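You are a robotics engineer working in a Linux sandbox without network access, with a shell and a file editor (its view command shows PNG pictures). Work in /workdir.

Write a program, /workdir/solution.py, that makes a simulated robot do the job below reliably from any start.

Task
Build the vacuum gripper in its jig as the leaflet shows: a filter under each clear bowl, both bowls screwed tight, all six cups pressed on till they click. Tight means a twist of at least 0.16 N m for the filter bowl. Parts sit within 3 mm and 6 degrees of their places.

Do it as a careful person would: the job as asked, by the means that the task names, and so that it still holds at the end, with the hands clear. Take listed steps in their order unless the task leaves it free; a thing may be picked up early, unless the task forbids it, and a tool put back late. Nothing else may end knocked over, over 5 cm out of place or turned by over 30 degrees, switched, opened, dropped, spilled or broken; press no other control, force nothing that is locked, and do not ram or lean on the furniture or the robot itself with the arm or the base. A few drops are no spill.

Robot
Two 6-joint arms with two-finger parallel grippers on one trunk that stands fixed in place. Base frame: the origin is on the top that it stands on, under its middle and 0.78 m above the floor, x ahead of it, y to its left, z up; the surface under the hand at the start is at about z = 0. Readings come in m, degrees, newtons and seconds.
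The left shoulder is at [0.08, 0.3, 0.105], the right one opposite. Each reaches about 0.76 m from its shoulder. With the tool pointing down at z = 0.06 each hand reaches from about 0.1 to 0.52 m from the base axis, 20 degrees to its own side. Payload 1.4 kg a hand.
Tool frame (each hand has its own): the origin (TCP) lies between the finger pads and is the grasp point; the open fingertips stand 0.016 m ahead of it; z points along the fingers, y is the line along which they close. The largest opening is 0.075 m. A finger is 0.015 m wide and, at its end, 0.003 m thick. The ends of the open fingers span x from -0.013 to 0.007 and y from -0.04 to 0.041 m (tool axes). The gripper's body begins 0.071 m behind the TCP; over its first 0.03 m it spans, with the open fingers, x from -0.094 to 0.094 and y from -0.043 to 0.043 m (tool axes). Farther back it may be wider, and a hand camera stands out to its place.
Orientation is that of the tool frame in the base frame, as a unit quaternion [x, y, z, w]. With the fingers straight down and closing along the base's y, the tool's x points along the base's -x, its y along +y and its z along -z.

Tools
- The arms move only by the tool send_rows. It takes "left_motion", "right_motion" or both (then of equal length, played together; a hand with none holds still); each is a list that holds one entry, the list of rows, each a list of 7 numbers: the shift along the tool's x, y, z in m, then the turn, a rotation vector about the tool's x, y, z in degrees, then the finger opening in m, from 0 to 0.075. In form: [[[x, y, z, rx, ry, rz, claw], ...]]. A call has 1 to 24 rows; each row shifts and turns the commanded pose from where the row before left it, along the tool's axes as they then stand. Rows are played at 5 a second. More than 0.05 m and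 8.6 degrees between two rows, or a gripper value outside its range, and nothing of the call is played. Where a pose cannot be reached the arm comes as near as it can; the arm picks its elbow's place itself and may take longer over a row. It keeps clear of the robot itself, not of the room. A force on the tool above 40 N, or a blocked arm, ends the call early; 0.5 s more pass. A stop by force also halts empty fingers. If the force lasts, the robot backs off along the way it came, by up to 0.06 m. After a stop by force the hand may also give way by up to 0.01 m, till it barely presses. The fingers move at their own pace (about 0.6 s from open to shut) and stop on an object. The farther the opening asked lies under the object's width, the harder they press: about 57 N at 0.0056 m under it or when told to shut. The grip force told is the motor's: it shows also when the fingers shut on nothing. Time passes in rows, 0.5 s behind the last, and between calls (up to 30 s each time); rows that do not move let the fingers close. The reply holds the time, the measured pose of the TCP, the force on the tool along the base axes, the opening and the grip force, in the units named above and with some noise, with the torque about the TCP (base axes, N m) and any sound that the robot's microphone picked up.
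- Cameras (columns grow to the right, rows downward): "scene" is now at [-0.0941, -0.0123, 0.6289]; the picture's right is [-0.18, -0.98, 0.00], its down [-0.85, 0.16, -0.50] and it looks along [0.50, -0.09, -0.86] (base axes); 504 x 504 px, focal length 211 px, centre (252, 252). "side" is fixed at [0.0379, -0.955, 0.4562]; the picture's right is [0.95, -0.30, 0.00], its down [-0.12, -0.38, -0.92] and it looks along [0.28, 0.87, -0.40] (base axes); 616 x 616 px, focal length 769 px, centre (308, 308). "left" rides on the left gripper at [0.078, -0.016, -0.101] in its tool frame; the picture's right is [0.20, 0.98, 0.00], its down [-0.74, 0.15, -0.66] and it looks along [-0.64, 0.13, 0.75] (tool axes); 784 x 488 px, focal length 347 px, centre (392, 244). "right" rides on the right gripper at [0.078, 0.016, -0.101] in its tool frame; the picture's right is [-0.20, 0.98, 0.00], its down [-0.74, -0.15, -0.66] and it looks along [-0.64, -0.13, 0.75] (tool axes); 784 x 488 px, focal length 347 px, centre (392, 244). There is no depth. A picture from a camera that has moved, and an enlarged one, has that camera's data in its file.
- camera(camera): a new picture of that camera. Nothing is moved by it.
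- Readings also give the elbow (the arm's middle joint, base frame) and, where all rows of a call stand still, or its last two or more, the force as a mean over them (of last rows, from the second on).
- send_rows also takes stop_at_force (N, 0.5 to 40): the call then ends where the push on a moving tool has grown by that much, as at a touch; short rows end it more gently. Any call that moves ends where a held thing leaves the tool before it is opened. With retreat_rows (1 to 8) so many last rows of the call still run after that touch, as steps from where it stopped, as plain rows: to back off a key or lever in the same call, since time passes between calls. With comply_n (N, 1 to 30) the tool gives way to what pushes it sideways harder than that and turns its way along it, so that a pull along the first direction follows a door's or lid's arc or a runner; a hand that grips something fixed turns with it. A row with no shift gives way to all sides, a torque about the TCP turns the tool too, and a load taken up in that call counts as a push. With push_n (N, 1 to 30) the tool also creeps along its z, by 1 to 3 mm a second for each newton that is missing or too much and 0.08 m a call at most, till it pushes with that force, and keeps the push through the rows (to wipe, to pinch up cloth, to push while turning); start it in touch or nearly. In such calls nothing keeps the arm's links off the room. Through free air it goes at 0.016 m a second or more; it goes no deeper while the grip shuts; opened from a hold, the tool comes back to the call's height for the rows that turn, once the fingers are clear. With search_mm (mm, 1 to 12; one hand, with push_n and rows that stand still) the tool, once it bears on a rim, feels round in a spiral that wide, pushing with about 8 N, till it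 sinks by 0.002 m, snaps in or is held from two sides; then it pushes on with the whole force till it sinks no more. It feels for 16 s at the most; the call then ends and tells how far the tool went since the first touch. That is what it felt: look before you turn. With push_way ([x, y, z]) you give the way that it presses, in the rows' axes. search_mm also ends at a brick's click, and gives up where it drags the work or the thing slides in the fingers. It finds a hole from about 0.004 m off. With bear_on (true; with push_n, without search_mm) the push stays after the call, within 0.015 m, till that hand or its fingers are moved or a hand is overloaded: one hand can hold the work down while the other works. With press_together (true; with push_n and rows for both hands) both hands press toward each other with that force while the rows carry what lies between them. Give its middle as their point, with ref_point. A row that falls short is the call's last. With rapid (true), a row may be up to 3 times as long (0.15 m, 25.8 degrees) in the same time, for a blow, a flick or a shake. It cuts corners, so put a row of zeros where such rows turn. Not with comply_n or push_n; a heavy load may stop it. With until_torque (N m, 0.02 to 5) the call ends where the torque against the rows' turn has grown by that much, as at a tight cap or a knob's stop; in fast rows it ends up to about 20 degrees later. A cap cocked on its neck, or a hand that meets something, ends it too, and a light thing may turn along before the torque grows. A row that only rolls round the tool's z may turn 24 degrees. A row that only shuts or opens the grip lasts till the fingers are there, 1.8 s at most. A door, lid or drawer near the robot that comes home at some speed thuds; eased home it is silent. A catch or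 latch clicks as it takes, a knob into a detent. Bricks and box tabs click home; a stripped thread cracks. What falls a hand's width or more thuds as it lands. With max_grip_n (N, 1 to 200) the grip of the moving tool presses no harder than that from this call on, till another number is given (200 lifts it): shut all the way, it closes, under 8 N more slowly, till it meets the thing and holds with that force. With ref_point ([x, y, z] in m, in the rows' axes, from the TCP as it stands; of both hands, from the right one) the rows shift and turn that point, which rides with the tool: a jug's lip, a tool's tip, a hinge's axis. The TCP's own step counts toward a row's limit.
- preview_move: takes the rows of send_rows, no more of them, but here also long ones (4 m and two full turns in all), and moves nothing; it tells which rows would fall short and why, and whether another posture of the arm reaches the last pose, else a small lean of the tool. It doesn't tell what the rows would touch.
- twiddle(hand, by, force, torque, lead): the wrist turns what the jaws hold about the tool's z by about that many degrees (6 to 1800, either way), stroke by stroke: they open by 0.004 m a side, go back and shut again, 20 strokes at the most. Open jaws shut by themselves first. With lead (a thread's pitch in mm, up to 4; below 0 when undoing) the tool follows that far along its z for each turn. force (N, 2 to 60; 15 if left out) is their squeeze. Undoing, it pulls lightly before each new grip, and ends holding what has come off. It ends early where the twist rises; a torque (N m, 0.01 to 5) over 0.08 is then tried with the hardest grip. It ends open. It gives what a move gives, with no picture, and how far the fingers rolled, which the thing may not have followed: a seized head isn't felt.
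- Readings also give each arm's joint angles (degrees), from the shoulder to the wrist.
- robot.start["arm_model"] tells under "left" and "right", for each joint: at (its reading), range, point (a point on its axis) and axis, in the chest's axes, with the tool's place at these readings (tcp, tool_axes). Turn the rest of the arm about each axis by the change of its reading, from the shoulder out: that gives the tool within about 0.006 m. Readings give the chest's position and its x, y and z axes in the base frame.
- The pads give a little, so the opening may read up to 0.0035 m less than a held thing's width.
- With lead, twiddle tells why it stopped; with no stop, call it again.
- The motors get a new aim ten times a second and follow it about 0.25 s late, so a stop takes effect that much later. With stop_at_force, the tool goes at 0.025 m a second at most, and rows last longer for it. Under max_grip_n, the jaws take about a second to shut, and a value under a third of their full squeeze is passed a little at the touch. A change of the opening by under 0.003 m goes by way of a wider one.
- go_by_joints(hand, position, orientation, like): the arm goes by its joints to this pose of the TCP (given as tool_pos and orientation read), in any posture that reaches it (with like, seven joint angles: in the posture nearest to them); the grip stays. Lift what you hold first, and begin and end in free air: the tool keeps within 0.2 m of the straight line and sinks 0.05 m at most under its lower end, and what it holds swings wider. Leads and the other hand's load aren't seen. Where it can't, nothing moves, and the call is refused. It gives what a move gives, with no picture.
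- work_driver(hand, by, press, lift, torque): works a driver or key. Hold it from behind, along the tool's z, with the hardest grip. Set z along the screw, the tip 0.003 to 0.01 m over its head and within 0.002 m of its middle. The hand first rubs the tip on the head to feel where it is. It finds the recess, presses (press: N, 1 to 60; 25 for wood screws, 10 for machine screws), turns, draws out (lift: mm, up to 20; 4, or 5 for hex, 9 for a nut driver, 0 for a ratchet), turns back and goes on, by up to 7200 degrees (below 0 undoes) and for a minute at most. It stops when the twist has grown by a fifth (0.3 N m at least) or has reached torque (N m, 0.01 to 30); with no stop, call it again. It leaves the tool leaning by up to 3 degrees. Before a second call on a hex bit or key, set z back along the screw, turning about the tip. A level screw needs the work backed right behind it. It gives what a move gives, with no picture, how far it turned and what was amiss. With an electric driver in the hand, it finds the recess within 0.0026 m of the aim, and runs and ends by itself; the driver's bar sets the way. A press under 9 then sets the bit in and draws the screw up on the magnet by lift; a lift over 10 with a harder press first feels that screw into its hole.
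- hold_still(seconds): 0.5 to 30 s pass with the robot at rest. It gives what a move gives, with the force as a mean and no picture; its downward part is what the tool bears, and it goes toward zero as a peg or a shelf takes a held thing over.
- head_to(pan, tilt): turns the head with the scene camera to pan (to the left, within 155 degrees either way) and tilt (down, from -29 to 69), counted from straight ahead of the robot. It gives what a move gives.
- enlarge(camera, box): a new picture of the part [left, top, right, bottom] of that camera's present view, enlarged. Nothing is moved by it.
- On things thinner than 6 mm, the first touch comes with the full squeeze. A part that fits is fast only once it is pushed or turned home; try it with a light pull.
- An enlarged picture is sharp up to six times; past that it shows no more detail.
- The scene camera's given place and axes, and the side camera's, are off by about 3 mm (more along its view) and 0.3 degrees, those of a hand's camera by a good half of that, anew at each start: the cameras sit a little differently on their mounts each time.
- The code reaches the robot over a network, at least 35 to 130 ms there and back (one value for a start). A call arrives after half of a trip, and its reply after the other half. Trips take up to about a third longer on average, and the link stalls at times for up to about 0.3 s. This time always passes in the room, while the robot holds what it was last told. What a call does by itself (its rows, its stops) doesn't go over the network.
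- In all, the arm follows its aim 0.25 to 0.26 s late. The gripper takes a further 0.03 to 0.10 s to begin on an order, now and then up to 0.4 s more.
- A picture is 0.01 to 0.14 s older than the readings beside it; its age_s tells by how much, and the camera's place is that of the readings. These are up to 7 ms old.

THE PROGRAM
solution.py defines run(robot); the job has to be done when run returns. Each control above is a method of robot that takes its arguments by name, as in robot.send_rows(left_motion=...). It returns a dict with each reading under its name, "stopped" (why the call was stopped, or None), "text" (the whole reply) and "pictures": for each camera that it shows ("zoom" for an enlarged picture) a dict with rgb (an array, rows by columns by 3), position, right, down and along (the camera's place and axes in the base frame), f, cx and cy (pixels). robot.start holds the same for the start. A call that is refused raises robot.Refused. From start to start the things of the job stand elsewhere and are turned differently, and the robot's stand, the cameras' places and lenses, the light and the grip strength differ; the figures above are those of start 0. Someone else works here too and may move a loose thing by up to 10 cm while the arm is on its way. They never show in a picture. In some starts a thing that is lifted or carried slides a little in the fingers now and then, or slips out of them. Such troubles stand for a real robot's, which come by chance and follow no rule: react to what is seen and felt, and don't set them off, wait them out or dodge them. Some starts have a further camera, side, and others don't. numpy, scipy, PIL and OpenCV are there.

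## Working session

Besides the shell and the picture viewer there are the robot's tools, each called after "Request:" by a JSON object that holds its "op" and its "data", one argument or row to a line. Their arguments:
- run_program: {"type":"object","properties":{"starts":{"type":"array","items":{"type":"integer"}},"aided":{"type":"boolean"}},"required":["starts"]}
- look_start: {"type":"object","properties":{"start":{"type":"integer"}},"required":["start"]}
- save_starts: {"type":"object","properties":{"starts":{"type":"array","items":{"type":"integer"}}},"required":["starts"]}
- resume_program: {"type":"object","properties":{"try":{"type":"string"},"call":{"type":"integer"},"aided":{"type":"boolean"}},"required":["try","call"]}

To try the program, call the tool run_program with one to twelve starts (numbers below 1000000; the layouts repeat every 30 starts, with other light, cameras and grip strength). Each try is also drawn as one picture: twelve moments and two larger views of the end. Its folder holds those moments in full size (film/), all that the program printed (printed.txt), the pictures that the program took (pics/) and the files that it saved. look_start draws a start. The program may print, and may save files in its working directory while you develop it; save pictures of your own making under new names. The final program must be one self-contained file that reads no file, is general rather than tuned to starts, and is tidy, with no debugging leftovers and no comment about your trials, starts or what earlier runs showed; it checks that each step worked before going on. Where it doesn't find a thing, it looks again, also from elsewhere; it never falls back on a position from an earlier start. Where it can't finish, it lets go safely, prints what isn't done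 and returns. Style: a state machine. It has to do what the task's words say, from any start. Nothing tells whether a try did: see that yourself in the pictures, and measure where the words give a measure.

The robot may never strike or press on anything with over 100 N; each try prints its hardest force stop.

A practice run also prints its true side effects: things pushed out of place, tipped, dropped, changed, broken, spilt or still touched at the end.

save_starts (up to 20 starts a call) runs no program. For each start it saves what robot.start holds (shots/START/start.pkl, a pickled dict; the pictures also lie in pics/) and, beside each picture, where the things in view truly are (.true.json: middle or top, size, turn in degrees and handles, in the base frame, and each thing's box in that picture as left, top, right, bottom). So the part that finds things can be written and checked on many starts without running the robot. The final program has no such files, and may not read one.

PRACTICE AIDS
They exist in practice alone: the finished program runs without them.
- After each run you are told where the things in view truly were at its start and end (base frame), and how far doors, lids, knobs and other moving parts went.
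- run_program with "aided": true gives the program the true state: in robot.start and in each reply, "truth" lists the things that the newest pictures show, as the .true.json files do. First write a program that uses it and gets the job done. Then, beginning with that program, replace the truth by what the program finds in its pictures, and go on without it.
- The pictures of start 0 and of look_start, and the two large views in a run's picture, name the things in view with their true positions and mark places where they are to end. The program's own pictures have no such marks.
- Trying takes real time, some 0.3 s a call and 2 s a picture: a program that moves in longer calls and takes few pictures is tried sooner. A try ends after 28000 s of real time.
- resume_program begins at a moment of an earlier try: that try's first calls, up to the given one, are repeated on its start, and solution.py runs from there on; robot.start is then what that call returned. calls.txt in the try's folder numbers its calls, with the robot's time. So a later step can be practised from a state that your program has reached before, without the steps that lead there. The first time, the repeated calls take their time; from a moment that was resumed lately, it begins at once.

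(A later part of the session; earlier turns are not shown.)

```bash
cd /workdir && sed -n 1,520p solution.py
```

```text
"""Builds the vacuum gripper in its jig: two filters, two bowls screwed tight, six cups clicked on.

The head camera finds the manifold and the loose parts. Each arm learns its true geometry from its own
camera's views of the manifold. Every part is measured before it is gripped and again in the fingers,
and every step is checked by sight, sound or feel. The state machine is the class Job, at the end.
"""
import heapq
from contextlib import suppress
from dataclasses import dataclass
from functools import cache

import cv2
import numpy as np
from scipy import ndimage
from scipy.spatial.transform import Rotation

MM = 0.001
DEG = np.pi / 180
UP = np.array([0.0, 0.0, 1.0])
RANDOM = np.random.default_rng(0)


# ---------------------------------------------------------------- frames (all of these work on stacks too)

def turn(v):
    v = np.asarray(v, float)
    return Rotation.from_rotvec(v.reshape(-1, 3)).as_matrix().reshape(v.shape[:-1] + (3, 3))


def turn_of(R):
    return Rotation.from_matrix(R.reshape(-1, 3, 3)).as_rotvec().reshape(R.shape[:-1])


def frame(R=np.eye(3), p=(0, 0, 0)):
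    T = np.zeros(np.broadcast_shapes(np.shape(R)[:-2], np.shape(p)[:-1]) + (4, 4))
    T[..., :3, :3], T[..., :3, 3], T[..., 3, 3] = R, p, 1
    return T


def inv(T):
    R = T[..., :3, :3].swapaxes(-1, -2)
    return frame(R, -(R @ T[..., :3, 3:])[..., 0])


def carry(T, points):
    points = np.asarray(points)
    return points @ T[..., :3, :3].swapaxes(-1, -2) + (T[..., :3, 3] if points.ndim == 1 else T[..., None, :3, 3])


def shifted(T, d):
    return frame(T[..., :3, :3], T[..., :3, 3] + d)


def gap(A, B):
    """The shift and the turn, in the outer axes, that bring frame A to frame B."""
    return np.concatenate([B[..., :3, 3] - A[..., :3, 3], turn_of(B[..., :3, :3] @ A[..., :3, :3].swapaxes(-1, -2))], -1)


def norm(v):
    return np.linalg.norm(v, axis=-1)


def unit(v):
    return v / np.maximum(norm(v), 1e-12)[..., None]


def cross(a, b):
    return a[..., [1, 2, 0]] * b[..., [2, 0, 1]] - a[..., [2, 0, 1]] * b[..., [1, 2, 0]]


def angle(a, b):
    return np.arctan2(norm(cross(a, b)), (a * b).sum(-1))


def swing(a, b):
    """The smallest turn that takes direction a to direction b."""
    return turn(unit(cross(a, b + [1e-9, 0, 0])) * angle(a, b)[..., None])


def direction(heading, rise):
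    heading, rise = np.broadcast_arrays(heading, rise)
    return np.stack([np.cos(heading) * np.cos(rise), np.sin(heading) * np.cos(rise), np.sin(rise)], -1)


def attitude(yaw, pitch):
    """The tool pointing down with its camera looking towards yaw; pitch swings the fingers that way."""
    x, z = -direction(yaw, pitch), direction(yaw, np.subtract(pitch, np.pi / 2))
    return np.stack([x, cross(z, x), z], -1)


def grid(*ranges):
    return np.stack(np.meshgrid(*ranges, indexing='ij'), -1).reshape(-1, len(ranges))


# ---------------------------------------------------------------- the kit, as round or six-sided pieces

class Piece:
    """An upright frustum, given in mm. One with no height is a hole's mouth, seen only from the way it faces."""

    def __init__(self, stuff, z0, r0, z1, r1, xy=(0, 0), sides=36, faces=0):
        self.stuff, self.faces = stuff, faces
        self.xy, self.z = np.array(xy) * MM, (z0 * MM, z1 * MM)
        ring = direction(np.arange(sides) * 2 * np.pi / sides, 0.0)
        self.corners = (np.vstack([ring * r0 + UP * z0, ring * r1 + UP * z1]) + [*xy, 0]) * MM


def cup_pieces(colour, neck, waist, fold, lip, hole):
    pieces = [Piece(colour + ':neck', 0, neck, 11.2, neck), Piece(colour + ':lip', 28.8, waist, 33.3, lip),
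              Piece(colour + ':rim', 33.3, lip, 34, lip), Piece('hole', 29.6, hole, 29.6, hole, faces=1),
              Piece('hole', 0, hole, 0, hole, faces=-1)]
    for name, foot, z, top, below in ((':low', 11.2, 15.9, 20.1, neck), (':high', 20.1, 24.4, 28.8, waist)):
        pieces += [Piece(colour + name, foot, below, z - 0.5, fold), Piece(colour + name, z - 0.5, fold, z + 0.5, fold),
                   Piece(colour + name, z + 0.5, fold, top, waist)]
    return pieces


@dataclass(eq=False)
class Kind:
    """A sort of loose part. Its frame has the origin in its foot and z along its axis. Heights of seats are over the table."""
    name: str
    colour: str
    pieces: list
    radius: float
    height: float
    hold: float
    lean: float
    seats: list
    seated: float
    mouth: float

    @property
    def middle(self):
        return UP * self.height / 2


FILTER = Kind('filter', 'white', [Piece('white', 0, 8.6, 0.5, 9.1), Piece('white', 0.5, 9.1, 27.5, 9.1), Piece('white:top', 27.5, 9.1, 28, 8.6),
                                  Piece('hole', 27.5, 3.95, 27.5, 3.95, faces=1), Piece('hole', 0.5, 3.95, 0.5, 3.95, faces=-1)],
              0.009, 0.028, 0.019, 0.0, [(0, 54), (0, -54)], 0.0487, 0.062)
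BOWL = Kind('bowl', 'clear', [Piece('black', 0, 16.4, 11.4, 16.4), Piece('clear', 11.4, 15.55, 41, 15.55), Piece('clear', 41, 15.55, 44.3, 12.9)],
            0.0163, 0.044, 0.027, 0.0, [(0, 54), (0, -54)], 0.039, 0.077)
SMALL = Kind('small cup', 'red', cup_pieces('red', 7, 8.2, 11.45, 12.5, 3.25), 0.0125, 0.034, 0.022, 3 * DEG,
             [(36, 0), (-36, 0)], 0.073, 0.083)
LARGE = Kind('large cup', 'blue', cup_pieces('blue', 9, 11.7, 16.45, 18, 4.5), 0.018, 0.034, 0.022, 4.5 * DEG,
             [(36, 108), (36, -108), (-36, 108), (-36, -108)], 0.073, 0.083)
KINDS = [FILTER, BOWL, SMALL, LARGE]
BOARD, PLATE = (0.13, 0.4, 0.009), (0.055, 0.13, 0.0391)    # half sizes and top
THREAD, PITCH = 0.006, 0.002    # how far a bowl sinks in all, and in one turn


def manifold_pieces():
    pieces = []
    for kind, neck, barb, tip in ((SMALL, 2.4, 3, 1.7), (LARGE, 3.7, 4.2, 2.95)):
        for xy in kind.seats:
            pieces += [Piece('brass', 39.1, 8.5, 45, 8.5, xy, 6), Piece('steel', 45, 5.4, 68, 5.4, xy), Piece('brass', 68, 8.5, 73, 8.5, xy, 6),
                       Piece('brass', 73, neck, 78, neck, xy), Piece('brass', 78, barb, 83, tip, xy)]
    for xy in FILTER.seats:
        pieces += [Piece('brass', 39.1, 11.25, 48.4, 11.25, xy), Piece('brass', 48.4, 3.4, 62, 3.4, xy)]
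    return pieces


MANIFOLD = manifold_pieces()


# ---------------------------------------------------------------- laying models on pictures

def tint(rgb, colour):
    """How surely pixels have that colour, from 0 to 1; None for a colour that has no hue."""
    r, g, b = rgb[..., 0], rgb[..., 1], rgb[..., 2]
    if colour == 'brass':
        return np.clip((g - b) / (g + b + 20) * 2.2 - 0.3, 0, 1) * np.clip((g / (r + 1) - 0.48) * 10, 0, 1)
    if colour == 'blue':
        return np.clip((b - r) / (b + r + 20) * 4 - 0.6, 0, 1)
    if colour == 'red':
        return np.clip((r - g) / (r + g + 20) * 6 - 0.7, 0, 1)
    return None


def brush(size):
    return np.ones((size, size), np.uint8)


def sample(image, uv):
    flat = uv.reshape(-1, uv.shape[-2], 2).astype(np.float32)
    return cv2.remap(image, flat, None, cv2.INTER_LINEAR, borderMode=cv2.BORDER_REPLICATE).reshape(uv.shape[:-1] + image.shape[2:])


class View:
    """A picture, the pose of its camera, and a mask of what is known to be in the way."""

    def __init__(self, picture, pose=None):
        self.rgb = cv2.GaussianBlur(np.asarray(picture['rgb'])[..., :3].astype(np.float32), (0, 0), 0.8)
        axes = np.array([picture['right'], picture['down'], picture['along']], float).T
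        self.pose = frame(turn(turn_of(axes)), picture['position']) if pose is None else pose
        self.f, self.centre = float(picture['f']), np.array([picture['cx'], picture['cy']]) - 0.5
        self.size = np.array(self.rgb.shape[1::-1])
        self.hidden = np.zeros(self.rgb.shape[:2], bool)

    def pixels(self, points):
        """Points in the camera's frame, on the picture."""
        return self.centre + self.f * points[..., :2] / np.maximum(points[..., 2:], 0.005)

    def project(self, points):
        return self.pixels(carry(inv(self.pose), points))

    def shows(self, uv, border=0):
        return ((uv > border) & (uv < self.size - 1 - border)).all(-1)

    def at(self, image, uv):
        uv = np.clip(uv + 0.5, 0, self.size - 1).astype(int)
        return image[uv[..., 1], uv[..., 0]]

    def shadow(self, hulls):
        """The pixels that these convex things cover; each is given by its corners."""
        mask = np.zeros(self.rgb.shape[:2], np.uint8)
        for corners in hulls:
            cv2.fillConvexPoly(mask, cv2.convexHull(np.round(self.project(corners)).astype(np.int32)), 1)
        return mask > 0


def hulls(pieces, pose):
    return [carry(pose, piece.corners) for piece in pieces]


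@dataclass
class Outline:
    """Points on a model's visible edges: in its own frame with their tangents, and on the picture with their normals."""
    points: np.ndarray
    tangents: np.ndarray
    uv: np.ndarray
    normals: np.ndarray
    colours: np.ndarray


def outline(pieces, view, T, spacing=3.0):
    """The outline of a model that stands at T in the camera's frame."""
    eye = inv(T)[:3, 3]
    order = sorted(pieces, key=lambda p: (-round(float(norm(p.xy - eye[:2])), 5), abs(p.faces), -max(p.z[0] - eye[2], eye[2] - p.z[1], 0)))
    canvas = np.full(view.size[::-1], len(order), np.uint8)
    found = [(np.zeros((0, 3)), np.zeros((0, 3)), np.zeros((0, 2)), np.zeros(0, int))]
    for i, piece in enumerate(order):
        corners = carry(T, piece.corners)
        if corners[:, 2].min() < 0.02 or (piece.faces and piece.faces * unit(eye - UP * piece.z[0])[2] < 0.45):
            continue
        uv = view.pixels(corners)
        a = cv2.convexHull(uv.astype(np.float32), returnPoints=False)[:, 0]
        b = np.roll(a, -1)
        cv2.fillConvexPoly(canvas, np.round(uv[a] * 16).astype(np.int32), i, shift=4)
        sides, run = uv[b] - uv[a], np.r_[0, np.cumsum(norm(uv[b] - uv[a]))]
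        steps = np.arange(spacing / 2, run[-1], spacing)
        k = np.searchsorted(run, steps) - 1
        along = (piece.corners[b] - piece.corners[a])[k]
        points = piece.corners[a[k]] + along * ((steps - run[k]) / np.diff(run)[k])[:, None]
        found.append((points, unit(along), unit(sides[k, ::-1] * [1, -1]), np.full(len(k), i)))
    points, tangents, normals, owner = (np.concatenate(column) for column in zip(*found))
    uv = view.pixels(carry(T, points))
    inside, near, far = (view.at(canvas, uv + distance * normals) for distance in (-1.2, 1.8, 3))
    stuff = np.array([piece.stuff for piece in order] + [''])
    colour = np.array([name.split(':')[0] for name in stuff])
    keep = (stuff[inside] == stuff[owner]) & (stuff[near] != stuff[owner]) & (stuff[far] != stuff[owner])
    keep &= ((near < owner) | (near == len(order))) & view.shows(uv, 5) & ~view.at(view.hidden, uv)
    colours = np.where(colour[far] == colour[owner], 'fold', colour[owner])
    return Outline(points[keep], tangents[keep], uv[keep], normals[keep], colours[keep])


def nearest_edges(view, line, reach, colour):
    """How far out along each normal the picture's edge lies, and how sure that is."""
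    steps = np.arange(-reach - 3, reach + 3.01, 0.5)
    across = line.uv[:, None] + steps[:, None] * line.normals[:, None]
    aside = (line.normals[:, ::-1] * [-1, 1])[:, None]
    profile = sum(sample(view.rgb, across + side * aside) for side in (-1, 0, 1)) / 3
    light = np.log(profile + 25)
    slope = norm(light[:, 7:-5] - light[:, 5:-7])
    steps = steps[6:-6]
    worth = slope / (slope + 0.06) * np.exp(-0.5 * (steps / (1.2 * reach)) ** 2)
    worth[:, 1:-1] *= (slope[:, 1:-1] >= slope[:, :-2]) & (slope[:, 1:-1] > slope[:, 2:])
    worth[:, [0, -1]] = 0
    hue = tint(profile, colour)
    if hue is not None:
        worth *= np.clip(hue[:, 2:-10] - hue[:, 10:-2], 0, 1) * (line.colours == colour)[:, None]
    i, k = np.arange(len(worth)), np.clip(worth.argmax(1), 1, len(steps) - 2)
    a, b, c = slope[i, k - 1], slope[i, k], slope[i, k + 1]
    return steps[k] + 0.25 * np.clip((a - c) / np.minimum(a - 2 * b + c, -1e-9), -1, 1), worth[i, k] * (worth[i, k] > 0.12)


def fit(pieces, view, pose, slack, reaches=(4, 3, 2, 2), colour=None, pivot=np.zeros(3)):
    """Pulls a model's pose on to the picture's edges. slack is how far it may shift along and turn about
    the base axes. Returns the pose, and which of the outline's points lie on an edge."""
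    first, hits = pose, np.zeros(1, bool)
    for reach in reaches:
        line = outline(pieces, view, inv(view.pose) @ pose)
        if len(line.uv) < 20:
            break
        offsets, weights = nearest_edges(view, line, reach, colour)
        goals = (line.uv * line.normals).sum(1) + offsets
        for step in range(4):
            points, centre = carry(pose, line.points), carry(pose, pivot)
            seen = carry(inv(view.pose), points)
            miss = goals - (view.pixels(seen) * line.normals).sum(1)
            pull = view.f / seen[:, 2:] * np.c_[line.normals, -(line.normals * seen[:, :2]).sum(1) / seen[:, 2]] @ view.pose[:3, :3].T
            J = np.c_[pull, cross(points - centre, pull)]
            scale = max(0.6, reach * 0.5 * 0.7 ** step)
            W, prior = weights / (1 + (miss / scale) ** 2), (2 * scale / np.asarray(slack)) ** 2
            back = np.r_[carry(first, pivot) - centre, gap(pose, first)[3:]]
            move = np.linalg.solve(J.T @ (J * W[:, None]) + np.diag(prior), J.T @ (W * miss) + prior * back)
            pose = frame(turn(move[3:]), centre + move[:3]) @ shifted(pose, -centre)
        hits = (weights > 0) & (np.abs(miss) < 1)
    return pose, hits


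def seek_brass(view, pose, pivot, slack, count=3000):
    """A random search about a rough pose of the manifold for the one that lays its brass on brass."""
    points = carry(pose, [piece.corners.mean(0) for piece in MANIFOLD if piece.stuff == 'brass']) - pivot
    size = view.f * 0.007 / norm(points + pivot - view.pose[:3, 3]).min()
    brass = cv2.morphologyEx(tint(view.rgb, 'brass'), cv2.MORPH_TOPHAT, brush(int(5 * size) + 3))
    tries, spread = RANDOM.normal(size=(count, 6)), 0.35 * np.minimum(1, np.repeat([0.01, 0.1], 3) / slack)
    for step, blur in enumerate((1.3, 1.0, 0.7, 0.5, 0.4, 0.3)):
        moves = frame(turn(tries[:, 3:] * slack[3:]), pivot + tries[:, :3] * slack[:3])
        uv = view.project(carry(moves, points))
        seen = view.at(cv2.GaussianBlur(brass, (0, 0), blur * size), uv) * view.shows(uv)
        best = np.argsort(0.03 * (tries ** 2).sum(1) - np.sqrt(seen + 0.01).sum(1))[:100]
        tries = (tries[best, None] + RANDOM.normal(size=(100, 30, 6)) * np.linspace(0, 1.5, 30)[:, None] * spread * 0.65 ** step).reshape(-1, 6)
    return moves[best[0]] @ shifted(pose, -pivot)


class Camera:
    def __init__(self, robot, name):
        self.robot, self.name = robot, name
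        self.lens = View(robot.start['pictures'][name])

    def take(self, pose=None, centre=None, size=None):
        """A new view: the whole one, or one enlarged to show size on each side of a point."""
        if centre is None:
            return View(self.robot.camera(camera=self.name)['pictures'][self.name], pose)
        lens, point = self.lens, carry(inv(pose), centre)
        half = lens.size / 2 * np.clip(2 * lens.f * size / max(point[2], 0.02) / lens.size[1], 1 / 6, 1)
        middle = np.clip(lens.pixels(point), half, lens.size - half)
        box = np.round([middle - half, middle + half]).astype(int).ravel().tolist()
        return View(self.robot.enlarge(camera=self.name, box=box)['pictures']['zoom'], pose)


# ---------------------------------------------------------------- the arm's geometry

JOINTS = [0, 1, 3, 4, 5, 6]


class Linkage:
    """An arm's geometry, as it is read and as it truly is; the second is learnt from pictures."""

    def __init__(self, model, chest):
        self.home = np.array(model['at'])[JOINTS] * DEG
        self.limits = np.array(model['range'])[JOINTS] * DEG
        self.limits[2, 0], self.limits[4] = 22 * DEG, (20 * DEG, 160 * DEG)    # keeps the elbow and the wrist bent
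        self.points = carry(chest, np.array(model['point'])[JOINTS])
        self.axes = unit(np.array(model['axis'])[JOINTS] @ chest[:3, :3].T)
        self.tool = chest @ frame(turn(turn_of(np.array(model['tool_axes']).T)), model['tcp'])
        self.pivots = np.vstack([self.points, self.tool[:3, 3]])
        self.twists = np.zeros((6, 4, 4))
        self.twists[:, :3, :3] = cross(np.eye(3), self.axes[:, None])
        self.twists[:, :3, 3] = cross(self.points, self.axes)
        self.flaws = np.zeros((7, 6))
        self.bends = np.tile(np.eye(4), (7, 1, 1))
        self.doubt = np.diag(np.tile([2.5 * MM] * 3 + [0.4 * DEG] * 3, 7) ** 2)
        self.doubt[:3, :3] = np.eye(3) * (6 * MM) ** 2
        for j, axis in enumerate(self.axes):
            self.doubt[6 * j + 3:6 * j + 6, 6 * j + 3:6 * j + 6] += np.outer(axis, axis) * (2.5 * DEG) ** 2

    def links(self, q, true=True):
        """How each link has moved from where the model puts it."""
        T, links = np.eye(4), np.empty(q.shape[:-1] + (7, 4, 4))
        for j in range(7):
            links[..., j, :, :] = T = T @ self.bends[j] if true else T
            if j < 6:
                a, twist = (q[..., j] - self.home[j])[..., None, None], self.twists[j]
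                T = T @ (np.eye(4) + np.sin(a) * twist + (1 - np.cos(a)) * (twist @ twist))
        return links

    def pose(self, q, true=True):
        return self.links(q, true)[..., 6, :, :] @ self.tool

    def places(self, links):
        return (links[..., :3, :3] @ self.pivots[..., None])[..., 0] + links[..., :3, 3]

    def jacobian(self, q, true=True):
        links = self.links(q, true)
        axes, places = (links[..., :6, :3, :3] @ self.axes[..., None])[..., 0], self.places(links)
        J = np.concatenate([cross(axes, places[..., 6:, :] - places[..., :6, :]), axes], -1).swapaxes(-1, -2)
        return links[..., 6, :, :] @ self.tool, J

    def solve(self, goals, seed=None, spare=3 * DEG):
        """Joint angles for each goal, and whether they reach it with that much travel to spare."""
        shape, goals = goals.shape[:-2], goals.reshape(-1, 4, 4)
        q = np.broadcast_to(self.home if seed is None else seed, shape + (6,)).reshape(-1, 6).copy()
        if seed is None:
            bearing = goals[:, :2, 3] - self.points[0, :2]
            q[:, 0] = self.axes[0, 2] * np.arctan2(bearing[:, 1], bearing[:, 0])
        weight = np.array([1, 1, 1, 0.2, 0.2, 0.2])
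        left, busy = np.full(len(q), np.inf), np.arange(len(q))
        for step in range(30):
            T, J = self.jacobian(q[busy])
            miss, J = gap(T, goals[busy]) * weight, J * weight[:, None]
            going = (norm(miss) > 2e-5) & ((step < 6) | (norm(miss) < 0.9 * left[busy]))
            left[busy] = norm(miss)
            busy, miss, J = busy[going], miss[going], J[going]
            if not len(busy):
                break
            dq = (J.swapaxes(1, 2) @ np.linalg.solve(J @ J.swapaxes(1, 2) + 1e-5 * np.eye(6), miss[..., None]))[..., 0]
            dq *= np.minimum(1, 0.5 / np.abs(dq).max(1))[:, None]
            q[busy] = np.clip(q[busy] + dq, self.limits[:, 0] + spare, self.limits[:, 1] - spare)
        return q.reshape(shape + (6,)), (left < 1e-4).reshape(shape)

    def learn(self, q, seen, noise):
        """One Kalman step from a measured tool pose; noise is its 6 x 6 covariance."""
        before = self.flaws.ravel().copy()
        for _ in range(3):
            links = self.links(q)
            places = self.places(links)
            H = np.zeros((6, 42))
            for j, R in enumerate(links[:, :3, :3]):
                H[:3, 6 * j:6 * j + 3] = H[3:, 6 * j + 3:6 * j + 6] = R
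                H[:3, 6 * j + 3:6 * j + 6] = cross(R.T, places[6] - places[j]).T
            gain = self.doubt @ H.T @ np.linalg.inv(H @ self.doubt @ H.T + noise)
            miss = gap(links[6] @ self.tool, seen) + H @ (self.flaws.ravel() - before)
            self.flaws = (before + gain @ miss).reshape(7, 6)
            R = turn(self.flaws[:, 3:])
            self.bends = frame(R, self.pivots - (R @ self.pivots[..., None])[..., 0] + self.flaws[:, :3])
        self.doubt = self.doubt - gain @ H @ self.doubt


# ---------------------------------------------------------------- finding parts

SURE = 0.45


@dataclass(eq=False)
class Part:
    kind: Kind
    pose: np.ndarray
    score: float = 1.0

    @property
    def centre(self):
        return carry(self.pose, self.kind.middle)

    @property
    def axis(self):
        return self.pose[:3, 2]

    @property
    def hulls(self):
        return hulls(self.kind.pieces, self.pose)


def posed(kind, centre, axis, aside=None):
    """A part's frame, with its y level or else as near to aside as can be."""
    aside = cross(UP, axis) + [0, 1e-9, 0] if aside is None else aside
    ahead = unit(cross(aside, axis))
    return frame(np.stack([ahead, cross(axis, ahead), axis], -1), centre - axis * kind.height / 2)


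def rest_height(kind, axis):
    """How high the part's middle lies over what it rests on."""
    corners = np.vstack([piece.corners for piece in kind.pieces])
    rim = np.unique(np.c_[norm(corners[:, :2]), corners[:, 2] - kind.height / 2].round(5), axis=0)
    return (norm(axis[..., :2])[..., None] * rim[:, 0] - axis[..., 2:] * rim[:, 1]).max(-1)


def rest_axes(kind, headings):
    """The ways a part can rest: upright, on its head, or on its side."""
    lying = direction(np.arange(headings) * 2 * np.pi / headings, kind.lean)
    return np.vstack([UP, lying[:headings // 2]] if kind is FILTER else [UP, -UP, lying])


@cache
def silhouettes(kind, count=48):
    """Edge points about the part's middle, with their tangents, as seen from each 5 degrees off its axis."""
    camera = View(dict(rgb=np.zeros((360, 360, 3)), right=[1, 0, 0], down=[0, 1, 0], along=UP, position=[0, 0, 0], f=1000, cx=180, cy=180))
    table = []
    for slant in np.arange(37) * 5 * DEG:
        R = turn([0, slant - np.pi, 0])
        line = outline(kind.pieces, camera, inv(frame(R, kind.middle - 0.2 * R[:, 2])))
        picks = np.linspace(0, len(line.points) - 1, count).astype(int)
        table.append([line.points[picks] - kind.middle, line.tangents[picks]])
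    return np.array(table, np.float32)


class Scanner:
    """Rates how well a picture shows parts at many poses at once."""
    WAYS, SPREADS = 12, np.array([0, 1, 2, 4, 7, 11, 16, 24])

    def __init__(self, view):
        self.view = view
        self.hidden = view.hidden.copy()
        self.tints = {colour: tint(view.rgb, colour) for colour in ('blue', 'red', 'brass')}
        self.grey = np.log((view.rgb.mean(2) + 10) / (np.median(view.rgb) + 10))
        light = np.log(cv2.GaussianBlur(view.rgb, (0, 0), 0.6) + 25)
        gx, gy = cv2.Sobel(light, -1, 1, 0) / 8, cv2.Sobel(light, -1, 0, 1) / 8
        double = (gx * gx - gy * gy).mean(2), (2 * gx * gy).mean(2)
        power, way = np.hypot(*double), np.arctan2(*double[::-1])
        crest = np.sqrt(power / (cv2.dilate(power, np.ones((5, 5))) + 1e-9))
        self.strength = power / (power + 0.025 ** 2) * crest
        ways = [(255 * self.strength * np.maximum(np.cos(way - 2 * np.pi * i / self.WAYS), 0) ** 3).astype(np.uint8) for i in range(self.WAYS)]
        self.edges = np.array([[cv2.dilate(one, cv2.getStructuringElement(cv2.MORPH_ELLIPSE, (2 * r + 1,) * 2)) for one in ways] for r in self.SPREADS])

    def hue(self, kind, uv):
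        if kind.colour in self.tints:
            return self.view.at(self.tints[kind.colour], uv)
        return 1 - np.max([self.view.at(image, uv) for image in self.tints.values()], 0)

    def rate(self, kind, centres, axes, tolerance):
        view = self.view
        c = carry(inv(view.pose), centres).astype(np.float32)
        a = (axes @ view.pose[:3, :3]).astype(np.float32)
        aside = unit(cross(c, a) + np.float32(1e-9))
        basis = np.stack([cross(aside, a), aside, a], 1)
        shape = silhouettes(kind)[np.round(angle(a, -c) / (5 * DEG)).astype(int)] @ basis[:, None]
        points, tangents = shape[:, 0] + c[:, None], shape[:, 1]
        along = tangents[..., :2] * points[..., 2:] - points[..., :2] * tangents[..., 2:]
        way = np.round(np.arctan2(along[..., 0], -along[..., 1]) * self.WAYS / np.pi).astype(int) % self.WAYS
        level = np.abs(self.SPREADS - tolerance * view.f / np.maximum(c[:, 2:], 0.02)).argmin(1)
        uv, inner = view.pixels(points), view.pixels(0.75 * shape[:, 0, ::3] + c[:, None])
```

```bash
cd /workdir && sed -n 520,1010p solution.py
```

```text
        uv, inner = view.pixels(points), view.pixels(0.75 * shape[:, 0, ::3] + c[:, None])
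        x, y = np.moveaxis(np.clip(uv + 0.5, 0, view.size - 1).astype(int), -1, 0)
        edges = np.where(view.shows(uv) & ~self.hidden[y, x], self.edges[level[:, None], way, y, x] / 255, 0.25).mean(1)
        hue = np.where(view.at(self.hidden, inner), 0.6, self.hue(kind, inner)).mean(1)
        return edges * np.minimum(hue / 0.75, 1)

    def refine(self, kind, centres, axes, shift, tilt, floor=None, tries=48):
        """Improves each guess by ever finer random steps. With a floor, the parts stay resting on it."""
        rows = np.arange(len(centres))
        for scale in (1, 0.7, 0.5, 0.35, 0.25, 0.15):
            steps = RANDOM.normal(size=(2, len(rows), tries, 3)) * scale
            steps[:, :, 0] = 0
            c = (centres[:, None] + steps[0] * shift).reshape(-1, 3)
            a = unit(axes[:, None] + cross(steps[1] * tilt, axes[:, None])).reshape(-1, 3)
            if floor is not None:
                c[:, 2] = np.repeat(floor, tries) + rest_height(kind, a)
            scores = self.rate(kind, c, a, 0.8 * scale * np.max(shift)).reshape(-1, tries)
            best = rows * tries + scores.argmax(1)
            centres, axes = c[best], a[best]
        return centres, axes, self.rate(kind, centres, axes, 0.6 * MM)

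    def guesses(self, kind, spots, keep=30):
        """The likeliest resting poses of that kind over these points of the floor."""
        uv = self.view.project(spots + UP * kind.radius)
        busy = cv2.dilate(cv2.blur(self.strength, (9, 9)), np.ones((25, 25)))
        spots = spots[self.view.shows(uv) & (self.hue(kind, uv) > 0.3) & (self.view.at(busy, uv) > 0.12)]
        found = []
        for axis in rest_axes(kind, 16) if len(spots) else []:
            centres = spots + UP * rest_height(kind, axis)
            scores = self.rate(kind, centres, np.tile(axis, (len(spots), 1)), 3 * MM)
            for _ in range(keep if abs(axis[2]) > 0.5 else keep // 4):
                i = scores.argmax()
                if scores[i] > 0.4:
                    found.append(np.r_[centres[i], axis, spots[i, 2]])
                scores[norm(centres - centres[i]) < 0.012] = 0
        if not found:
            return []
        found = np.array(found)
        centres, axes, scores = self.refine(kind, found[:, :3], found[:, 3:6], 2.5 * MM, [1 * DEG, 1 * DEG, 8 * DEG], found[:, 6], 24)
        return [Part(kind, posed(kind, c, a), s) for c, a, s in zip(centres, axes, scores) if s > SURE]

    def plain(self, spots):
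        """Those of the points round which the picture shows nothing but bare floor."""
        uv = self.view.project(spots[:, None] + grid(np.linspace(-0.022, 0.022, 9), np.linspace(-0.022, 0.022, 9), [0]))
        busy = self.view.at(cv2.dilate(cv2.blur(self.strength, (5, 5)), np.ones((5, 5))), uv)
        return spots[(self.view.shows(uv) & (busy < 0.3)).all(1)]

    def rate_part(self, part):
        return self.rate(part.kind, part.centre[None], part.axis[None], 0.6 * MM)[0]

    def shading(self, part):
        """How well the light and dark along its outline fit a part that has no hue, from 0 to 1."""
        view = self.view
        line = outline(part.kind.pieces, view, inv(view.pose) @ part.pose, 2.0)
        if part.kind.colour in self.tints or not len(line.uv):
            return 1.0
        step = line.normals * view.f * 0.0016 / norm(part.centre - view.pose[:3, 3])
        inner, outer = view.at(self.grey, line.uv - step), view.at(self.grey, line.uv + step)
        light = (inner > outer + 0.05) & (inner > -0.5)
        tests = dict(white=light, fold=light, hole=inner < outer - 0.15, black=inner < -0.8, clear=inner > -1.0)
        return np.clip((np.mean([tests[colour][line.colours == colour].mean() for colour in set(line.colours)]) - 0.5) / 0.3, 0, 1)

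    def parts(self, spots):
        """The parts that rest on these points of the floor; each hides what lies behind it."""
        trust = {part: (0.6 + 0.4 * self.shading(part)) * (1 if part.axis[2] > 0.9 else 0.93) for kind in KINDS for part in self.guesses(kind, spots)}
        found = []
        for part in sorted(trust, key=lambda part: -part.score * trust[part]):
            part.score = self.rate_part(part) * trust[part]
            if part.score > SURE and all(norm(part.centre - other.centre) > 0.7 * (part.kind.radius + other.kind.radius) for other in found):
                found.append(part)
                self.hidden |= self.view.shadow(part.hulls)
        return found


def measure(view, part, shift, tilt):
    """The part as the view shows it, about that far from where it is thought to be. tilt is about each of the base axes."""
    kind, scanner, count = part.kind, Scanner(view), 16
    centres = part.centre + RANDOM.normal(size=(count, 3)) * shift * np.linspace(0, 1, count)[:, None]
    centres, axes, scores = scanner.refine(kind, centres, np.tile(part.axis, (count, 1)), shift / 2, tilt)
    slack, fits = [0.005] * 3 + [0.1] * 3, []
    for start in [part.pose] + [posed(kind, centres[i], axes[i]) for i in np.argsort(-scores)[:3]]:
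        for reaches in ((12, 8, 6, 4), (5, 4)):
            rough = fit(kind.pieces, view, start, slack, reaches, kind.colour, kind.middle)[0]
            pose, hits = fit(kind.pieces, view, rough, slack, (3, 2, 2), pivot=kind.middle)
            fits.append((Part(kind, pose, scanner.rate_part(Part(kind, pose))), hits))
    found, hits = max(fits, key=lambda result: 0.7 * result[0].score + result[1].mean())
    return found


# ---------------------------------------------------------------- moving an arm

OPEN = 0.075
FRICTION = np.array([0.15, 0.6, 0.45, 0.25, 0.25, 0.25]) * DEG    # how far each joint trails its command
STIFFNESS = np.array([80.0, 80.0, 80.0, 20.0, 10.0, 10.0])    # N m a radian
FOLDED = np.array([0, -30, 105, 85, 90, 0]) * DEG
PARKED = np.array([-140, 22, 80, 65, 90, 0]) * DEG
SHOULDER = np.array([0.0, -1, 0, 0, 0, 0])    # the joint move that lifts the hand

# The hand as balls (x, y, z, radius) in the tool's frame. A finger is given from its inner face.
FINGER = np.array([(x, r, z, r) for z, back, r, count in
                   ((14.5, -8, 1.5, 3), (9, -13, 2.2, 4), (2, -20, 3, 4), (-6, -28, 3.7, 4),
                    (-15, -37, 4.7, 4), (-26, -48, 6, 4), (-39, -72, 8, 5), (-54, -94, 10, 5))
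                   for x in np.linspace(5 - r, back + r, count)]) * MM
FINGER_FRONT = FINGER[:, 0] + FINGER[:, 3] > 0.004
BODY = np.array([(x, y, -78, 18) for x in (-9, -33, -56, -80) for y in (-29, 0, 29)] + [(-44, 0, z, 36) for z in (-115, -150, -185)]
                + [(55, 0, -122, 21), (20, 0, -122, 21)]) * MM


class Trouble(Exception):
    """A step did not work out."""


class Unseen(Trouble):
    """A camera did not make out what it looked for."""


class Arm:
    """One arm with its gripper and camera. Its poses are true ones, as far as its linkage has learnt."""

    def __init__(self, robot, side):
        start = robot.start
        self.robot, self.side, self.camera = robot, side, Camera(robot, side)
        self.link = Linkage(start['arm_model'][side], frame(turn(turn_of(np.array(start['chest axes']).T)), start['chest position']))
        self.sounds, self.sights, self.parked = '', 0, False
        self.opening, self.load, self.midplanes = OPEN, None, []
        self.aim, self.bearing = None, np.zeros(6)
        self.note(start)
        self.eye = frame(self.pose[:3, :3].T @ self.camera.lens.pose[:3, :3], [0.0776, 0.016 if side == 'right' else -0.016, -0.1008])

    @property
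    def pose(self):
        return self.link.pose(self.q)

    @property
    def held(self):
        """The load, in the base frame."""
        return Part(self.load.kind, self.pose @ self.load.pose)

    @property
    def clicked(self):
        return 'snap' in self.sounds

    @property
    def point(self):
        """The point that has to be accurate, in the tool's frame: the load's foot, or else the tool's origin."""
        return self.load.pose[:3, 3] if self.load else np.zeros(3)

    @property
    def midplane(self):
        """Where along the tool's y the fingers meet, as its camera sees it."""
        return np.median(self.midplanes) if self.midplanes else 0.0

    def note(self, reply):
        """Takes the readings. The joint angles are sharpened by the tool's pose, which is read more finely."""
        place, quaternion, angles, self.width, self.moment = (
            np.array(reply[f'{self.side}_{name}']) for name in ('tool_pos', 'orientation', 'joint angles', 'gripper_width', 'moment'))
        q, weight = angles[JOINTS] * DEG, np.repeat([7.5, 0.6], 3)
        T, J = self.link.jacobian(q, False)
        J, miss = J * weight[:, None], gap(T, frame(Rotation.from_quat(quaternion).as_matrix(), place)) * weight
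        self.q = q + np.linalg.solve(J.T @ J + np.eye(6), J.T @ miss)
        self.sounds += ' '.join(line for line in reply.get('text', '').splitlines() if line.startswith('heard'))

    def anchor(self):
        """Sets the command to where the arm is: a stop leaves it unknown, and many rows let it wander."""
        self.aim, self.bearing = self.q, np.zeros(6)
        T = self.link.pose(self.q, False)
        try:
            self.note(self.robot.go_by_joints(hand=self.side, position=T[:3, 3].tolist(), like=(np.insert(self.q, 2, 0) / DEG).tolist(),
                                              orientation=Rotation.from_matrix(T[:3, :3]).as_quat().tolist()))
        except self.robot.Refused as refusal:
            print(f'The {self.side} arm goes on from its readings: {refusal}')

    def drive(self, path, pause=1, pace=0.035, **limits):
        """Runs the command through these joint angles. Returns whether a limit on the torque ended it."""
        if self.aim is None:
            self.anchor()
        stops, self.parked = [self.aim], False
        for goal in path:
            poses = self.link.pose(np.linspace(stops[-1], goal, 9), False)
            steps = gap(poses[:-1], poses[1:])
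            count = int(8 * max(norm(steps[:, :3]).max() / pace, norm(steps[:, 3:]).max() / (8 * DEG))) + 1
            stops += list(np.linspace(stops[-1], goal, count + 1)[1:])
        poses = self.link.pose(np.array(stops + stops[-1:] * pause), False)
        steps = inv(poses[:-1]) @ poses[1:]
        rows = np.c_[steps[:, :3, 3], turn_of(steps[:, :3, :3]) / DEG, np.full(len(steps), self.opening)].round(8).tolist()
        self.aim = None
        for first in range(0, len(rows), 24):
            reply = self.robot.send_rows(**{f'{self.side}_motion': [rows[first:first + 24]]}, **limits)
            self.note(reply)
            if 'torque grew' in (reply['stopped'] or ''):
                return True
            if reply['stopped']:
                raise Trouble(f'the {self.side} arm was stopped: {reply["stopped"]}')
        self.aim = stops[-1]
        return False

    def follow(self, poses, push=0.0, **limits):
        """Runs the tool through poses, leading each joint by its friction and bearing down with push newtons."""
        if self.aim is None:
            self.anchor()
        q, lag, path = self.q, np.clip(0.75 * (self.aim - self.q - self.bearing), -3 * FRICTION, 3 * FRICTION), []
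        for pose in poses:
            goal, reached = self.link.solve(pose, q, 0.5 * DEG)
            if not reached:
                raise Trouble(f'a pose is out of the {self.side} arm\'s reach')
            lead = 0.8 * FRICTION * np.tanh((goal - q) / (0.15 * DEG))
            q, lag = goal, np.where(lead > 0, np.maximum(lag, lead), np.minimum(lag, lead))
            self.bearing = -push * np.r_[UP, cross(pose[:3, :3] @ self.point, UP)] @ self.link.jacobian(q)[1] / STIFFNESS
            path.append(q + lag + self.bearing)
        return self.drive(path, **limits)

    def move(self, goal, push=0.0):
        """Goes straight to the goal."""
        here = self.pose
        way = gap(here, goal)
        count = int(max(norm(way[:3]) / 0.006, norm(way[3:]) / (6 * DEG))) + 1
        steps = np.arange(1, count + 1)[:, None] / count * way
        self.follow(frame(turn(steps[:, 3:]) @ here[:3, :3], here[:3, 3] + steps[:, :3]), push)

    def settle(self, goal, tolerance):
        """Corrects till the point is that close, sideways, to where the goal puts it. The joints stick and slip, so it may take a few goes."""
        for attempt in range(8):
            miss = carry(goal, self.point) - carry(self.pose, self.point)
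            if norm(miss * [1, 1, 0.4]) < tolerance * (1 + attempt / 6) and norm(gap(self.pose, goal)[3:]) < 1 * DEG:
                break
            self.move(goal)

    def rise(self, height):
        """Goes up: straight as far as the arm reaches, and the rest of the way from the shoulder."""
        steps = np.linspace(0, height, 9)
        reached = self.link.solve(shifted(self.pose, steps[:, None] * UP), self.q, 1 * DEG)[1]
        straight = steps[np.cumprod(reached) > 0].max(initial=0)
        if straight:
            self.move(shifted(self.pose, straight * UP))
        if straight < height:
            self.drive([self.q + SHOULDER * (height - straight) / 0.35])

    def stow(self):
        """Folds the arm, so that it sweeps little room, and swings it to the back."""
        self.drive([np.r_[self.q[0], FOLDED[1:]], np.r_[PARKED[0], FOLDED[1:]], PARKED], pace=0.045)
        self.parked = True

    def unstow(self):
        self.drive([np.r_[PARKED[0], FOLDED[1:]], FOLDED], pace=0.045)

    def fingers(self, opening):
        self.opening = opening
        self.drive([], pause=3)

    def grips(self, kind):
        return 1.5 * kind.radius < self.width < 2 * kind.radius + 0.003

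    def placing(self, pose):
        """The tool's pose that gives the load this foot and axis with the least turning."""
        held = self.held
        return frame(swing(held.axis, pose[:3, 2]) @ held.pose[:3, :3], pose[:3, 3]) @ inv(self.load.pose)

    def finger_balls(self, opening):
        return [(FINGER + [0, opening / 2, 0, 0]) * [1, side, 1, 1] + [0, self.midplane, 0, 0] for side in (-1, 1)]

    def balls(self, q, opening, load=None):
        """The centres and radii of balls that fill the forearm, the hand and its load at these joint angles."""
        balls = [*self.finger_balls(opening), BODY, np.r_[carry(self.eye, -0.012 * UP), 0.022]]
        if load:
            balls.append(np.c_[carry(load.pose, np.linspace(0.2, 0.8, 3)[:, None] * UP * load.kind.height), [load.kind.radius] * 3])
        balls, links = np.vstack(balls), self.link.links(q)
        joints = self.link.places(links)
        wrist = np.stack([joints[..., 4, :], joints[..., 3, :], (2 * joints[..., 3, :] + joints[..., 2, :]) / 3], -2)
        return np.concatenate([carry(links[..., 6, :, :] @ self.link.tool, balls[:, :3]), wrist], -2), np.r_[balls[:, 3], [0.055] * 3]

    def finger_hulls(self, pose, opening, which=slice(None)):
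        corners = np.vstack([np.eye(3), -np.eye(3)])
        return [carry(pose, (balls[which, None, :3] + corners * balls[which, None, 3:]).reshape(-1, 3)) for balls in self.finger_balls(opening)]

    def sees(self, q, points, opening):
        """How well the camera would see each point from these joint angles, from 0 to 1."""
        lens = self.camera.lens
        blind = lens.shadow(self.finger_hulls(lens.pose @ inv(self.eye), opening))
        points = carry(inv(self.link.pose(q) @ self.eye), points)
        uv = lens.pixels(points)
        return (lens.shows(uv, 25) & ~lens.at(blind, uv)) * np.minimum(1, 0.19 / norm(points)) ** 2

    def look(self, centre=None, size=None, which=slice(None)):
        """A view in which the fingers, or those of their balls, are marked as in the way."""
        view = self.camera.take(self.pose @ self.eye, centre, size)
        view.hidden = view.shadow(self.finger_hulls(self.pose, float(self.width), which))
        return view


# ---------------------------------------------------------------- what is on the table

CELL = 0.006
ROOM = np.array([[0.2, -0.72, 0.0], [0.8, 0.6, 0.33]])    # the space in which other things are mapped
LEAFLET_SLOPE, TALLEST = np.tan(55 * DEG), 0.12


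@dataclass(eq=False)
class Seat:
    """A place on the manifold. It is filled once its part is on it, and done once that is fast. left is the thread still to go."""
    kind: Kind
    pose: np.ndarray
    filled: bool = False
    done: bool = False
    left: float = THREAD

    @property
    def part(self):
        return Part(self.kind, self.pose)


def post(pose, radius, height):
    """A solid: the pose of its middle, its half sizes, and how far it is rounded out about its z."""
    return pose @ frame(p=UP * height / 2), UP * height / 2, radius


def slab(pose, half_x, half_y, top):
    return pose @ frame(p=UP * (top - 0.1)), np.array([half_x, half_y, 0.1]), 0.0


class Bench:
    """The manifold with its seats, the loose parts, and everything that an arm has to keep clear of."""

    def __init__(self, pose, view, arms):
        self.pose, self.parts, self.rests = pose, [], []
        self.seats = [Seat(kind, pose @ frame(p=[x * MM, y * MM, kind.seated])) for kind in KINDS for x, y in kind.seats]
        self.landmarks = carry(pose, [[x * MM, y * MM, 0.05] for kind in (FILTER, SMALL, LARGE) for x, y in kind.seats])
        self.fixed = [slab(pose, 2, 2, 0), slab(pose, *BOARD), slab(pose, PLATE[0] + 0.008, PLATE[1] + 0.008, PLATE[2])]
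        self.fixed.append((pose @ frame(p=[1.05, 1.2 + BOARD[1], 0]), np.ones(3), 0.0))    # the curtain beyond the board's left end
        self.fixed += [post(frame(p=[-0.05, 0, 0]), 0.04, 0.7)] + [post(frame(p=arm.link.points[0] * [1, 1, 0]), 0.06, 0.15) for arm in arms]
        for kind, shapes in ((FILTER, ((0.0113, 0.0484), (0.0034, 0.062))), (SMALL, ((0.0085, 0.083),)), (LARGE, ((0.0085, 0.083),))):
            self.fixed += [post(pose @ frame(p=[x * MM, y * MM, 0]), *shape) for x, y in kind.seats for shape in shapes]
        self.fixed += [post(pose @ frame(p=[PLATE[0] + 0.01, y * MM, 0]), 0.009, PLATE[2]) for _, y in FILTER.seats]
        self.room = self.map_room(view)
        self.spots = self.floor(grid(np.arange(0.05, 0.66, 0.005), np.arange(-0.75, 0.6, 0.005)))
        self.spots = self.spots[self.free(self.spots + 0.01 * UP) > 0.004]

    def floor(self, xy):
        """The points on the table, the board or the plate at these places."""
        points = np.c_[xy, np.zeros(len(xy))]
        away = np.abs(carry(inv(self.pose), points)[:, :2])
        points[:, 2] = np.select([(away < PLATE[:2]).all(1), (away < BOARD[:2]).all(1)], [PLATE[2], BOARD[2]])
        return points

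    def is_level(self, spot):
        around = self.floor(spot[:2] + grid([-0.025, 0.025], [-0.025, 0.025]))
        return (around[:, 2] == spot[2]).all() and spot[2] < PLATE[2] and self.free(spot + 0.01 * UP) > 0.04

    def rested(self, part):
        """The part set exactly as it would rest, if it is nearly so."""
        axes = np.array([UP, -UP, direction(np.arctan2(part.axis[1], part.axis[0]), part.kind.lean)])
        axis = axes[(axes @ part.axis).argmax()]
        errors = np.array([0, BOARD[2], PLATE[2]]) + rest_height(part.kind, axis) - part.centre[2]
        error = errors[np.abs(errors).argmin()]
        if angle(axis, part.axis) > 8 * DEG:
            return part.pose
        return posed(part.kind, part.centre + UP * error * (abs(error) < 0.0045), axis)

    def map_room(self, view):
        """The distance to the other things, which are far lighter or darker than the table. Each is taken to rise
        from its foot as high as the picture allows for a thing half as deep as high; the wide white one, the leaflet, leans back."""
        xs, ys, zs = (np.arange(low, high, CELL) for low, high in ROOM.T)
        ground, shape, grey = self.floor(grid(xs, ys)), (len(xs), len(ys)), view.rgb.mean(2)
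        board = np.median(view.at(grey, view.project(ground[ground[:, 2] == BOARD[2]])))
        white, black = ndimage.binary_fill_holes(ndimage.binary_closing(grey > 1.2 * board, brush(3))), grey < 0.25 * board
        white &= ~view.shadow([carry(self.pose, grid([-0.07, 0.07], [-0.14, 0.14], [0, PLATE[2]]))])
        odd = ndimage.binary_fill_holes(ndimage.binary_closing(white | black, brush(5)))
        solid = np.stack([view.at(odd, view.project(ground * [1, 1, 0] + z * UP)).reshape(shape) for z in zs], -1)
        leaflet = ndimage.binary_opening(view.at(white, view.project(ground * [1, 1, 0])).reshape(shape), brush(17))
        leaflet = ndimage.binary_dilation(leaflet, brush(5)) & solid[..., 0]
        solid[..., 0] = leaflet | ndimage.binary_opening(solid[..., 0] & ~leaflet & (ground[:, 2] == 0).reshape(shape), brush(7))
        solid &= zs <= np.where(leaflet, LEAFLET_SLOPE * CELL * leaflet.cumsum(0), TALLEST)[..., None]
        for level in range(len(zs)):
            solid[..., level] &= leaflet | ndimage.binary_opening(solid[..., level], np.ones((level // 2 + 1, 1)))
        solid = np.logical_and.accumulate(solid, -1)
        return ndimage.distance_transform_edt(~solid).astype(np.float32) * CELL - CELL / 2

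    def free(self, points):
        """How far points are from the other things."""
        inside = np.clip(points, ROOM[0], ROOM[1] - CELL)
        return np.hypot(self.room[tuple(np.moveaxis(np.round((inside - ROOM[0]) / CELL).astype(int), -1, 0))].clip(0), norm(points - inside))

    def clearances(self, centres, radii, without=None):
        """For each set of balls, how far it is from each thing that matters."""
        centres = centres.astype(np.float32)
        low, high = centres.min((0, 1)), centres.max((0, 1))
        things = [thing for thing in self.parts + [seat for seat in self.seats if seat.filled] if thing is not without]
        found = [(self.free(centres) - radii).min(-1)]
        for pose, half, rounding in self.fixed + [post(thing.pose, thing.kind.radius, thing.kind.height) for thing in things]:
            if norm(pose[:3, 3] - np.clip(pose[:3, 3], low, high)) < norm(half) + rounding + 0.06:
                x, y, z = np.moveaxis(np.abs(carry(inv(pose).astype(np.float32), centres)) - half.astype(np.float32), -1, 0)
                out = np.hypot(x.clip(0), y.clip(0)) + np.minimum(np.maximum(x, y), 0) - rounding
                found.append((np.hypot(out.clip(0), z.clip(0)) + np.minimum(np.maximum(out, z), 0) - radii).min(-1))
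        return np.stack(found, -1)

    def hides(self, place, eyes):
        """Whether something stands between a part or a seat and each of these points."""
        centre = carry(place.pose, place.kind.middle)
        rays = centre + (eyes - centre)[:, None] * np.linspace(0.18, 0.8, 12)[:, None]
        return self.clearances(rays, np.full(12, 0.003), place).min(1) < 0

    def seated_hulls(self):
        return [hull for seat in self.seats if seat.filled for hull in seat.part.hulls]

    def seat_under(self, part):
        """The seat that this part stands on, if any."""
        for seat in self.seats:
            if seat.kind is part.kind and part.axis[2] > 0.98 and norm((part.pose[:3, 3] - seat.pose[:3, 3]) * [1, 1, 0.5]) < 0.005:
                return seat
        return None

    def wanting(self, kind):
        return [seat for seat in self.seats if seat.kind is kind and not seat.filled]


# ---------------------------------------------------------------- planning

ROLLS = frame(turn(np.arange(24)[:, None] * 15 * DEG * UP))
GRIPS = grid(np.arange(-17, 19) * 10 * DEG, [0.007, 0.0115])    # the tool's pitch against a part, and how far along its z the part is held
GRIP_COSTS = (GRIPS[:, 0].clip(-1.2, 1.2) / 0.7) ** 2 + 2.0 * (GRIPS[:, 1] > 0.01)
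ABOVE = 0.04
TRANSFER_COST = 5.0


@dataclass
class Way:
    """How a hand holds a part at a place: the tool's pose, the joint angles above it, and how far the fingers open there."""
    cost: float = np.inf
    tool: np.ndarray = None
    above: np.ndarray = None
    opening: float = OPEN


def grip_poses(arm, kind, grips):
    """The part's pose in the tool's frame for each pitch and depth."""
    R = attitude(0.0, grips[:, 0])
    points = np.c_[np.tile([-0.003, arm.midplane], (len(grips), 1)), grips[:, 1]]
    return inv(frame(R, kind.hold * UP - (R @ points[..., None])[..., 0]))


def rate_tools(arm, bench, kind, tools, rise, without):
    """For each tool pose: its cost, the joint angles that much above it, and the opening to use."""
    cost, opening = np.full(len(tools), np.inf), np.full(len(tools), OPEN)
    q, good = arm.link.solve(tools, spare=4 * DEG)
    above = q.copy()
    if good.any():
        above[good], good[good] = arm.link.solve(shifted(tools[good], rise * UP), q[good], 4 * DEG)
    if good.any():
        shut = bench.clearances(*arm.balls(q[good], 2 * kind.radius - 0.001), without)
        good[good] = shut.min(1) > 0.0015
    if good.any():
        gaps = np.array([0.007, 0.004])
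        clear = [bench.clearances(*arm.balls(q[good], 2 * (kind.radius + spare)), without) for spare in gaps]
        risks = np.array([np.where(c.min(1) > 0.0015, 6 * np.exp(-c.clip(0) / 0.004).sum(1), np.inf) for c in clear]) + [[0], [0.7]]
        travel = np.minimum(np.minimum(q, above) - arm.link.limits[:, 0], arm.link.limits[:, 1] - np.maximum(q, above))[good]
        cost[good] = risks.min(0) + 3 * np.exp(-travel / (8 * DEG)).sum(1) + 0.2 * q[good, 5] ** 2
        opening[good] = 2 * (kind.radius + gaps[risks.argmin(0)])
    return cost, above, opening


def ways(arm, bench, place, grips, near=0.0):
    """For each grip, the best way to hold a part at the place, which is a part or a seat."""
    kind, seat = place.kind, isinstance(place, Seat)
    tools = place.pose @ ROLLS @ inv(grips)[:, None]
    grip, roll = np.nonzero((np.abs(tools[..., 2, 1]) < 0.2) & (tools[..., 2, 2] < 0.15))
    found = [Way() for _ in grips]
    if len(grip):
        rise = max(ABOVE - 0.015, kind.mouth - kind.seated + 0.01) if seat else ABOVE
        cost, above, opening = rate_tools(arm, bench, kind, tools[grip, roll], rise, place)
        cost += near * norm(above - arm.q) + 5 * np.abs(tools[grip, roll, 2, 1])
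        cost += 3 * bench.hides(place, (arm.link.pose(above) @ arm.eye)[:, :3, 3])
        if seat:
            cost += 8 * np.exp(-arm.sees(above, bench.landmarks, 2 * kind.radius).sum(1))
        for i in np.nonzero(np.isfinite(cost))[0]:
            if cost[i] < found[grip[i]].cost:
                found[grip[i]] = Way(cost[i], tools[grip[i], roll[i]], above[i], opening[i])
    return found


@dataclass
class Transfer:
    """One pick and place, with the cost of the whole route that it begins."""
    cost: float
    arm: Arm
    grip: np.ndarray
    part: Part
    place: object


def rest_places(bench, kind, axes):
    spots = [spot for spot in bench.rests if all(norm(part.centre - spot) > 0.055 for part in bench.parts)]
    return [Part(kind, posed(kind, spot + UP * rest_height(kind, axis), axis)) for spot in spots for axis in axes]
```

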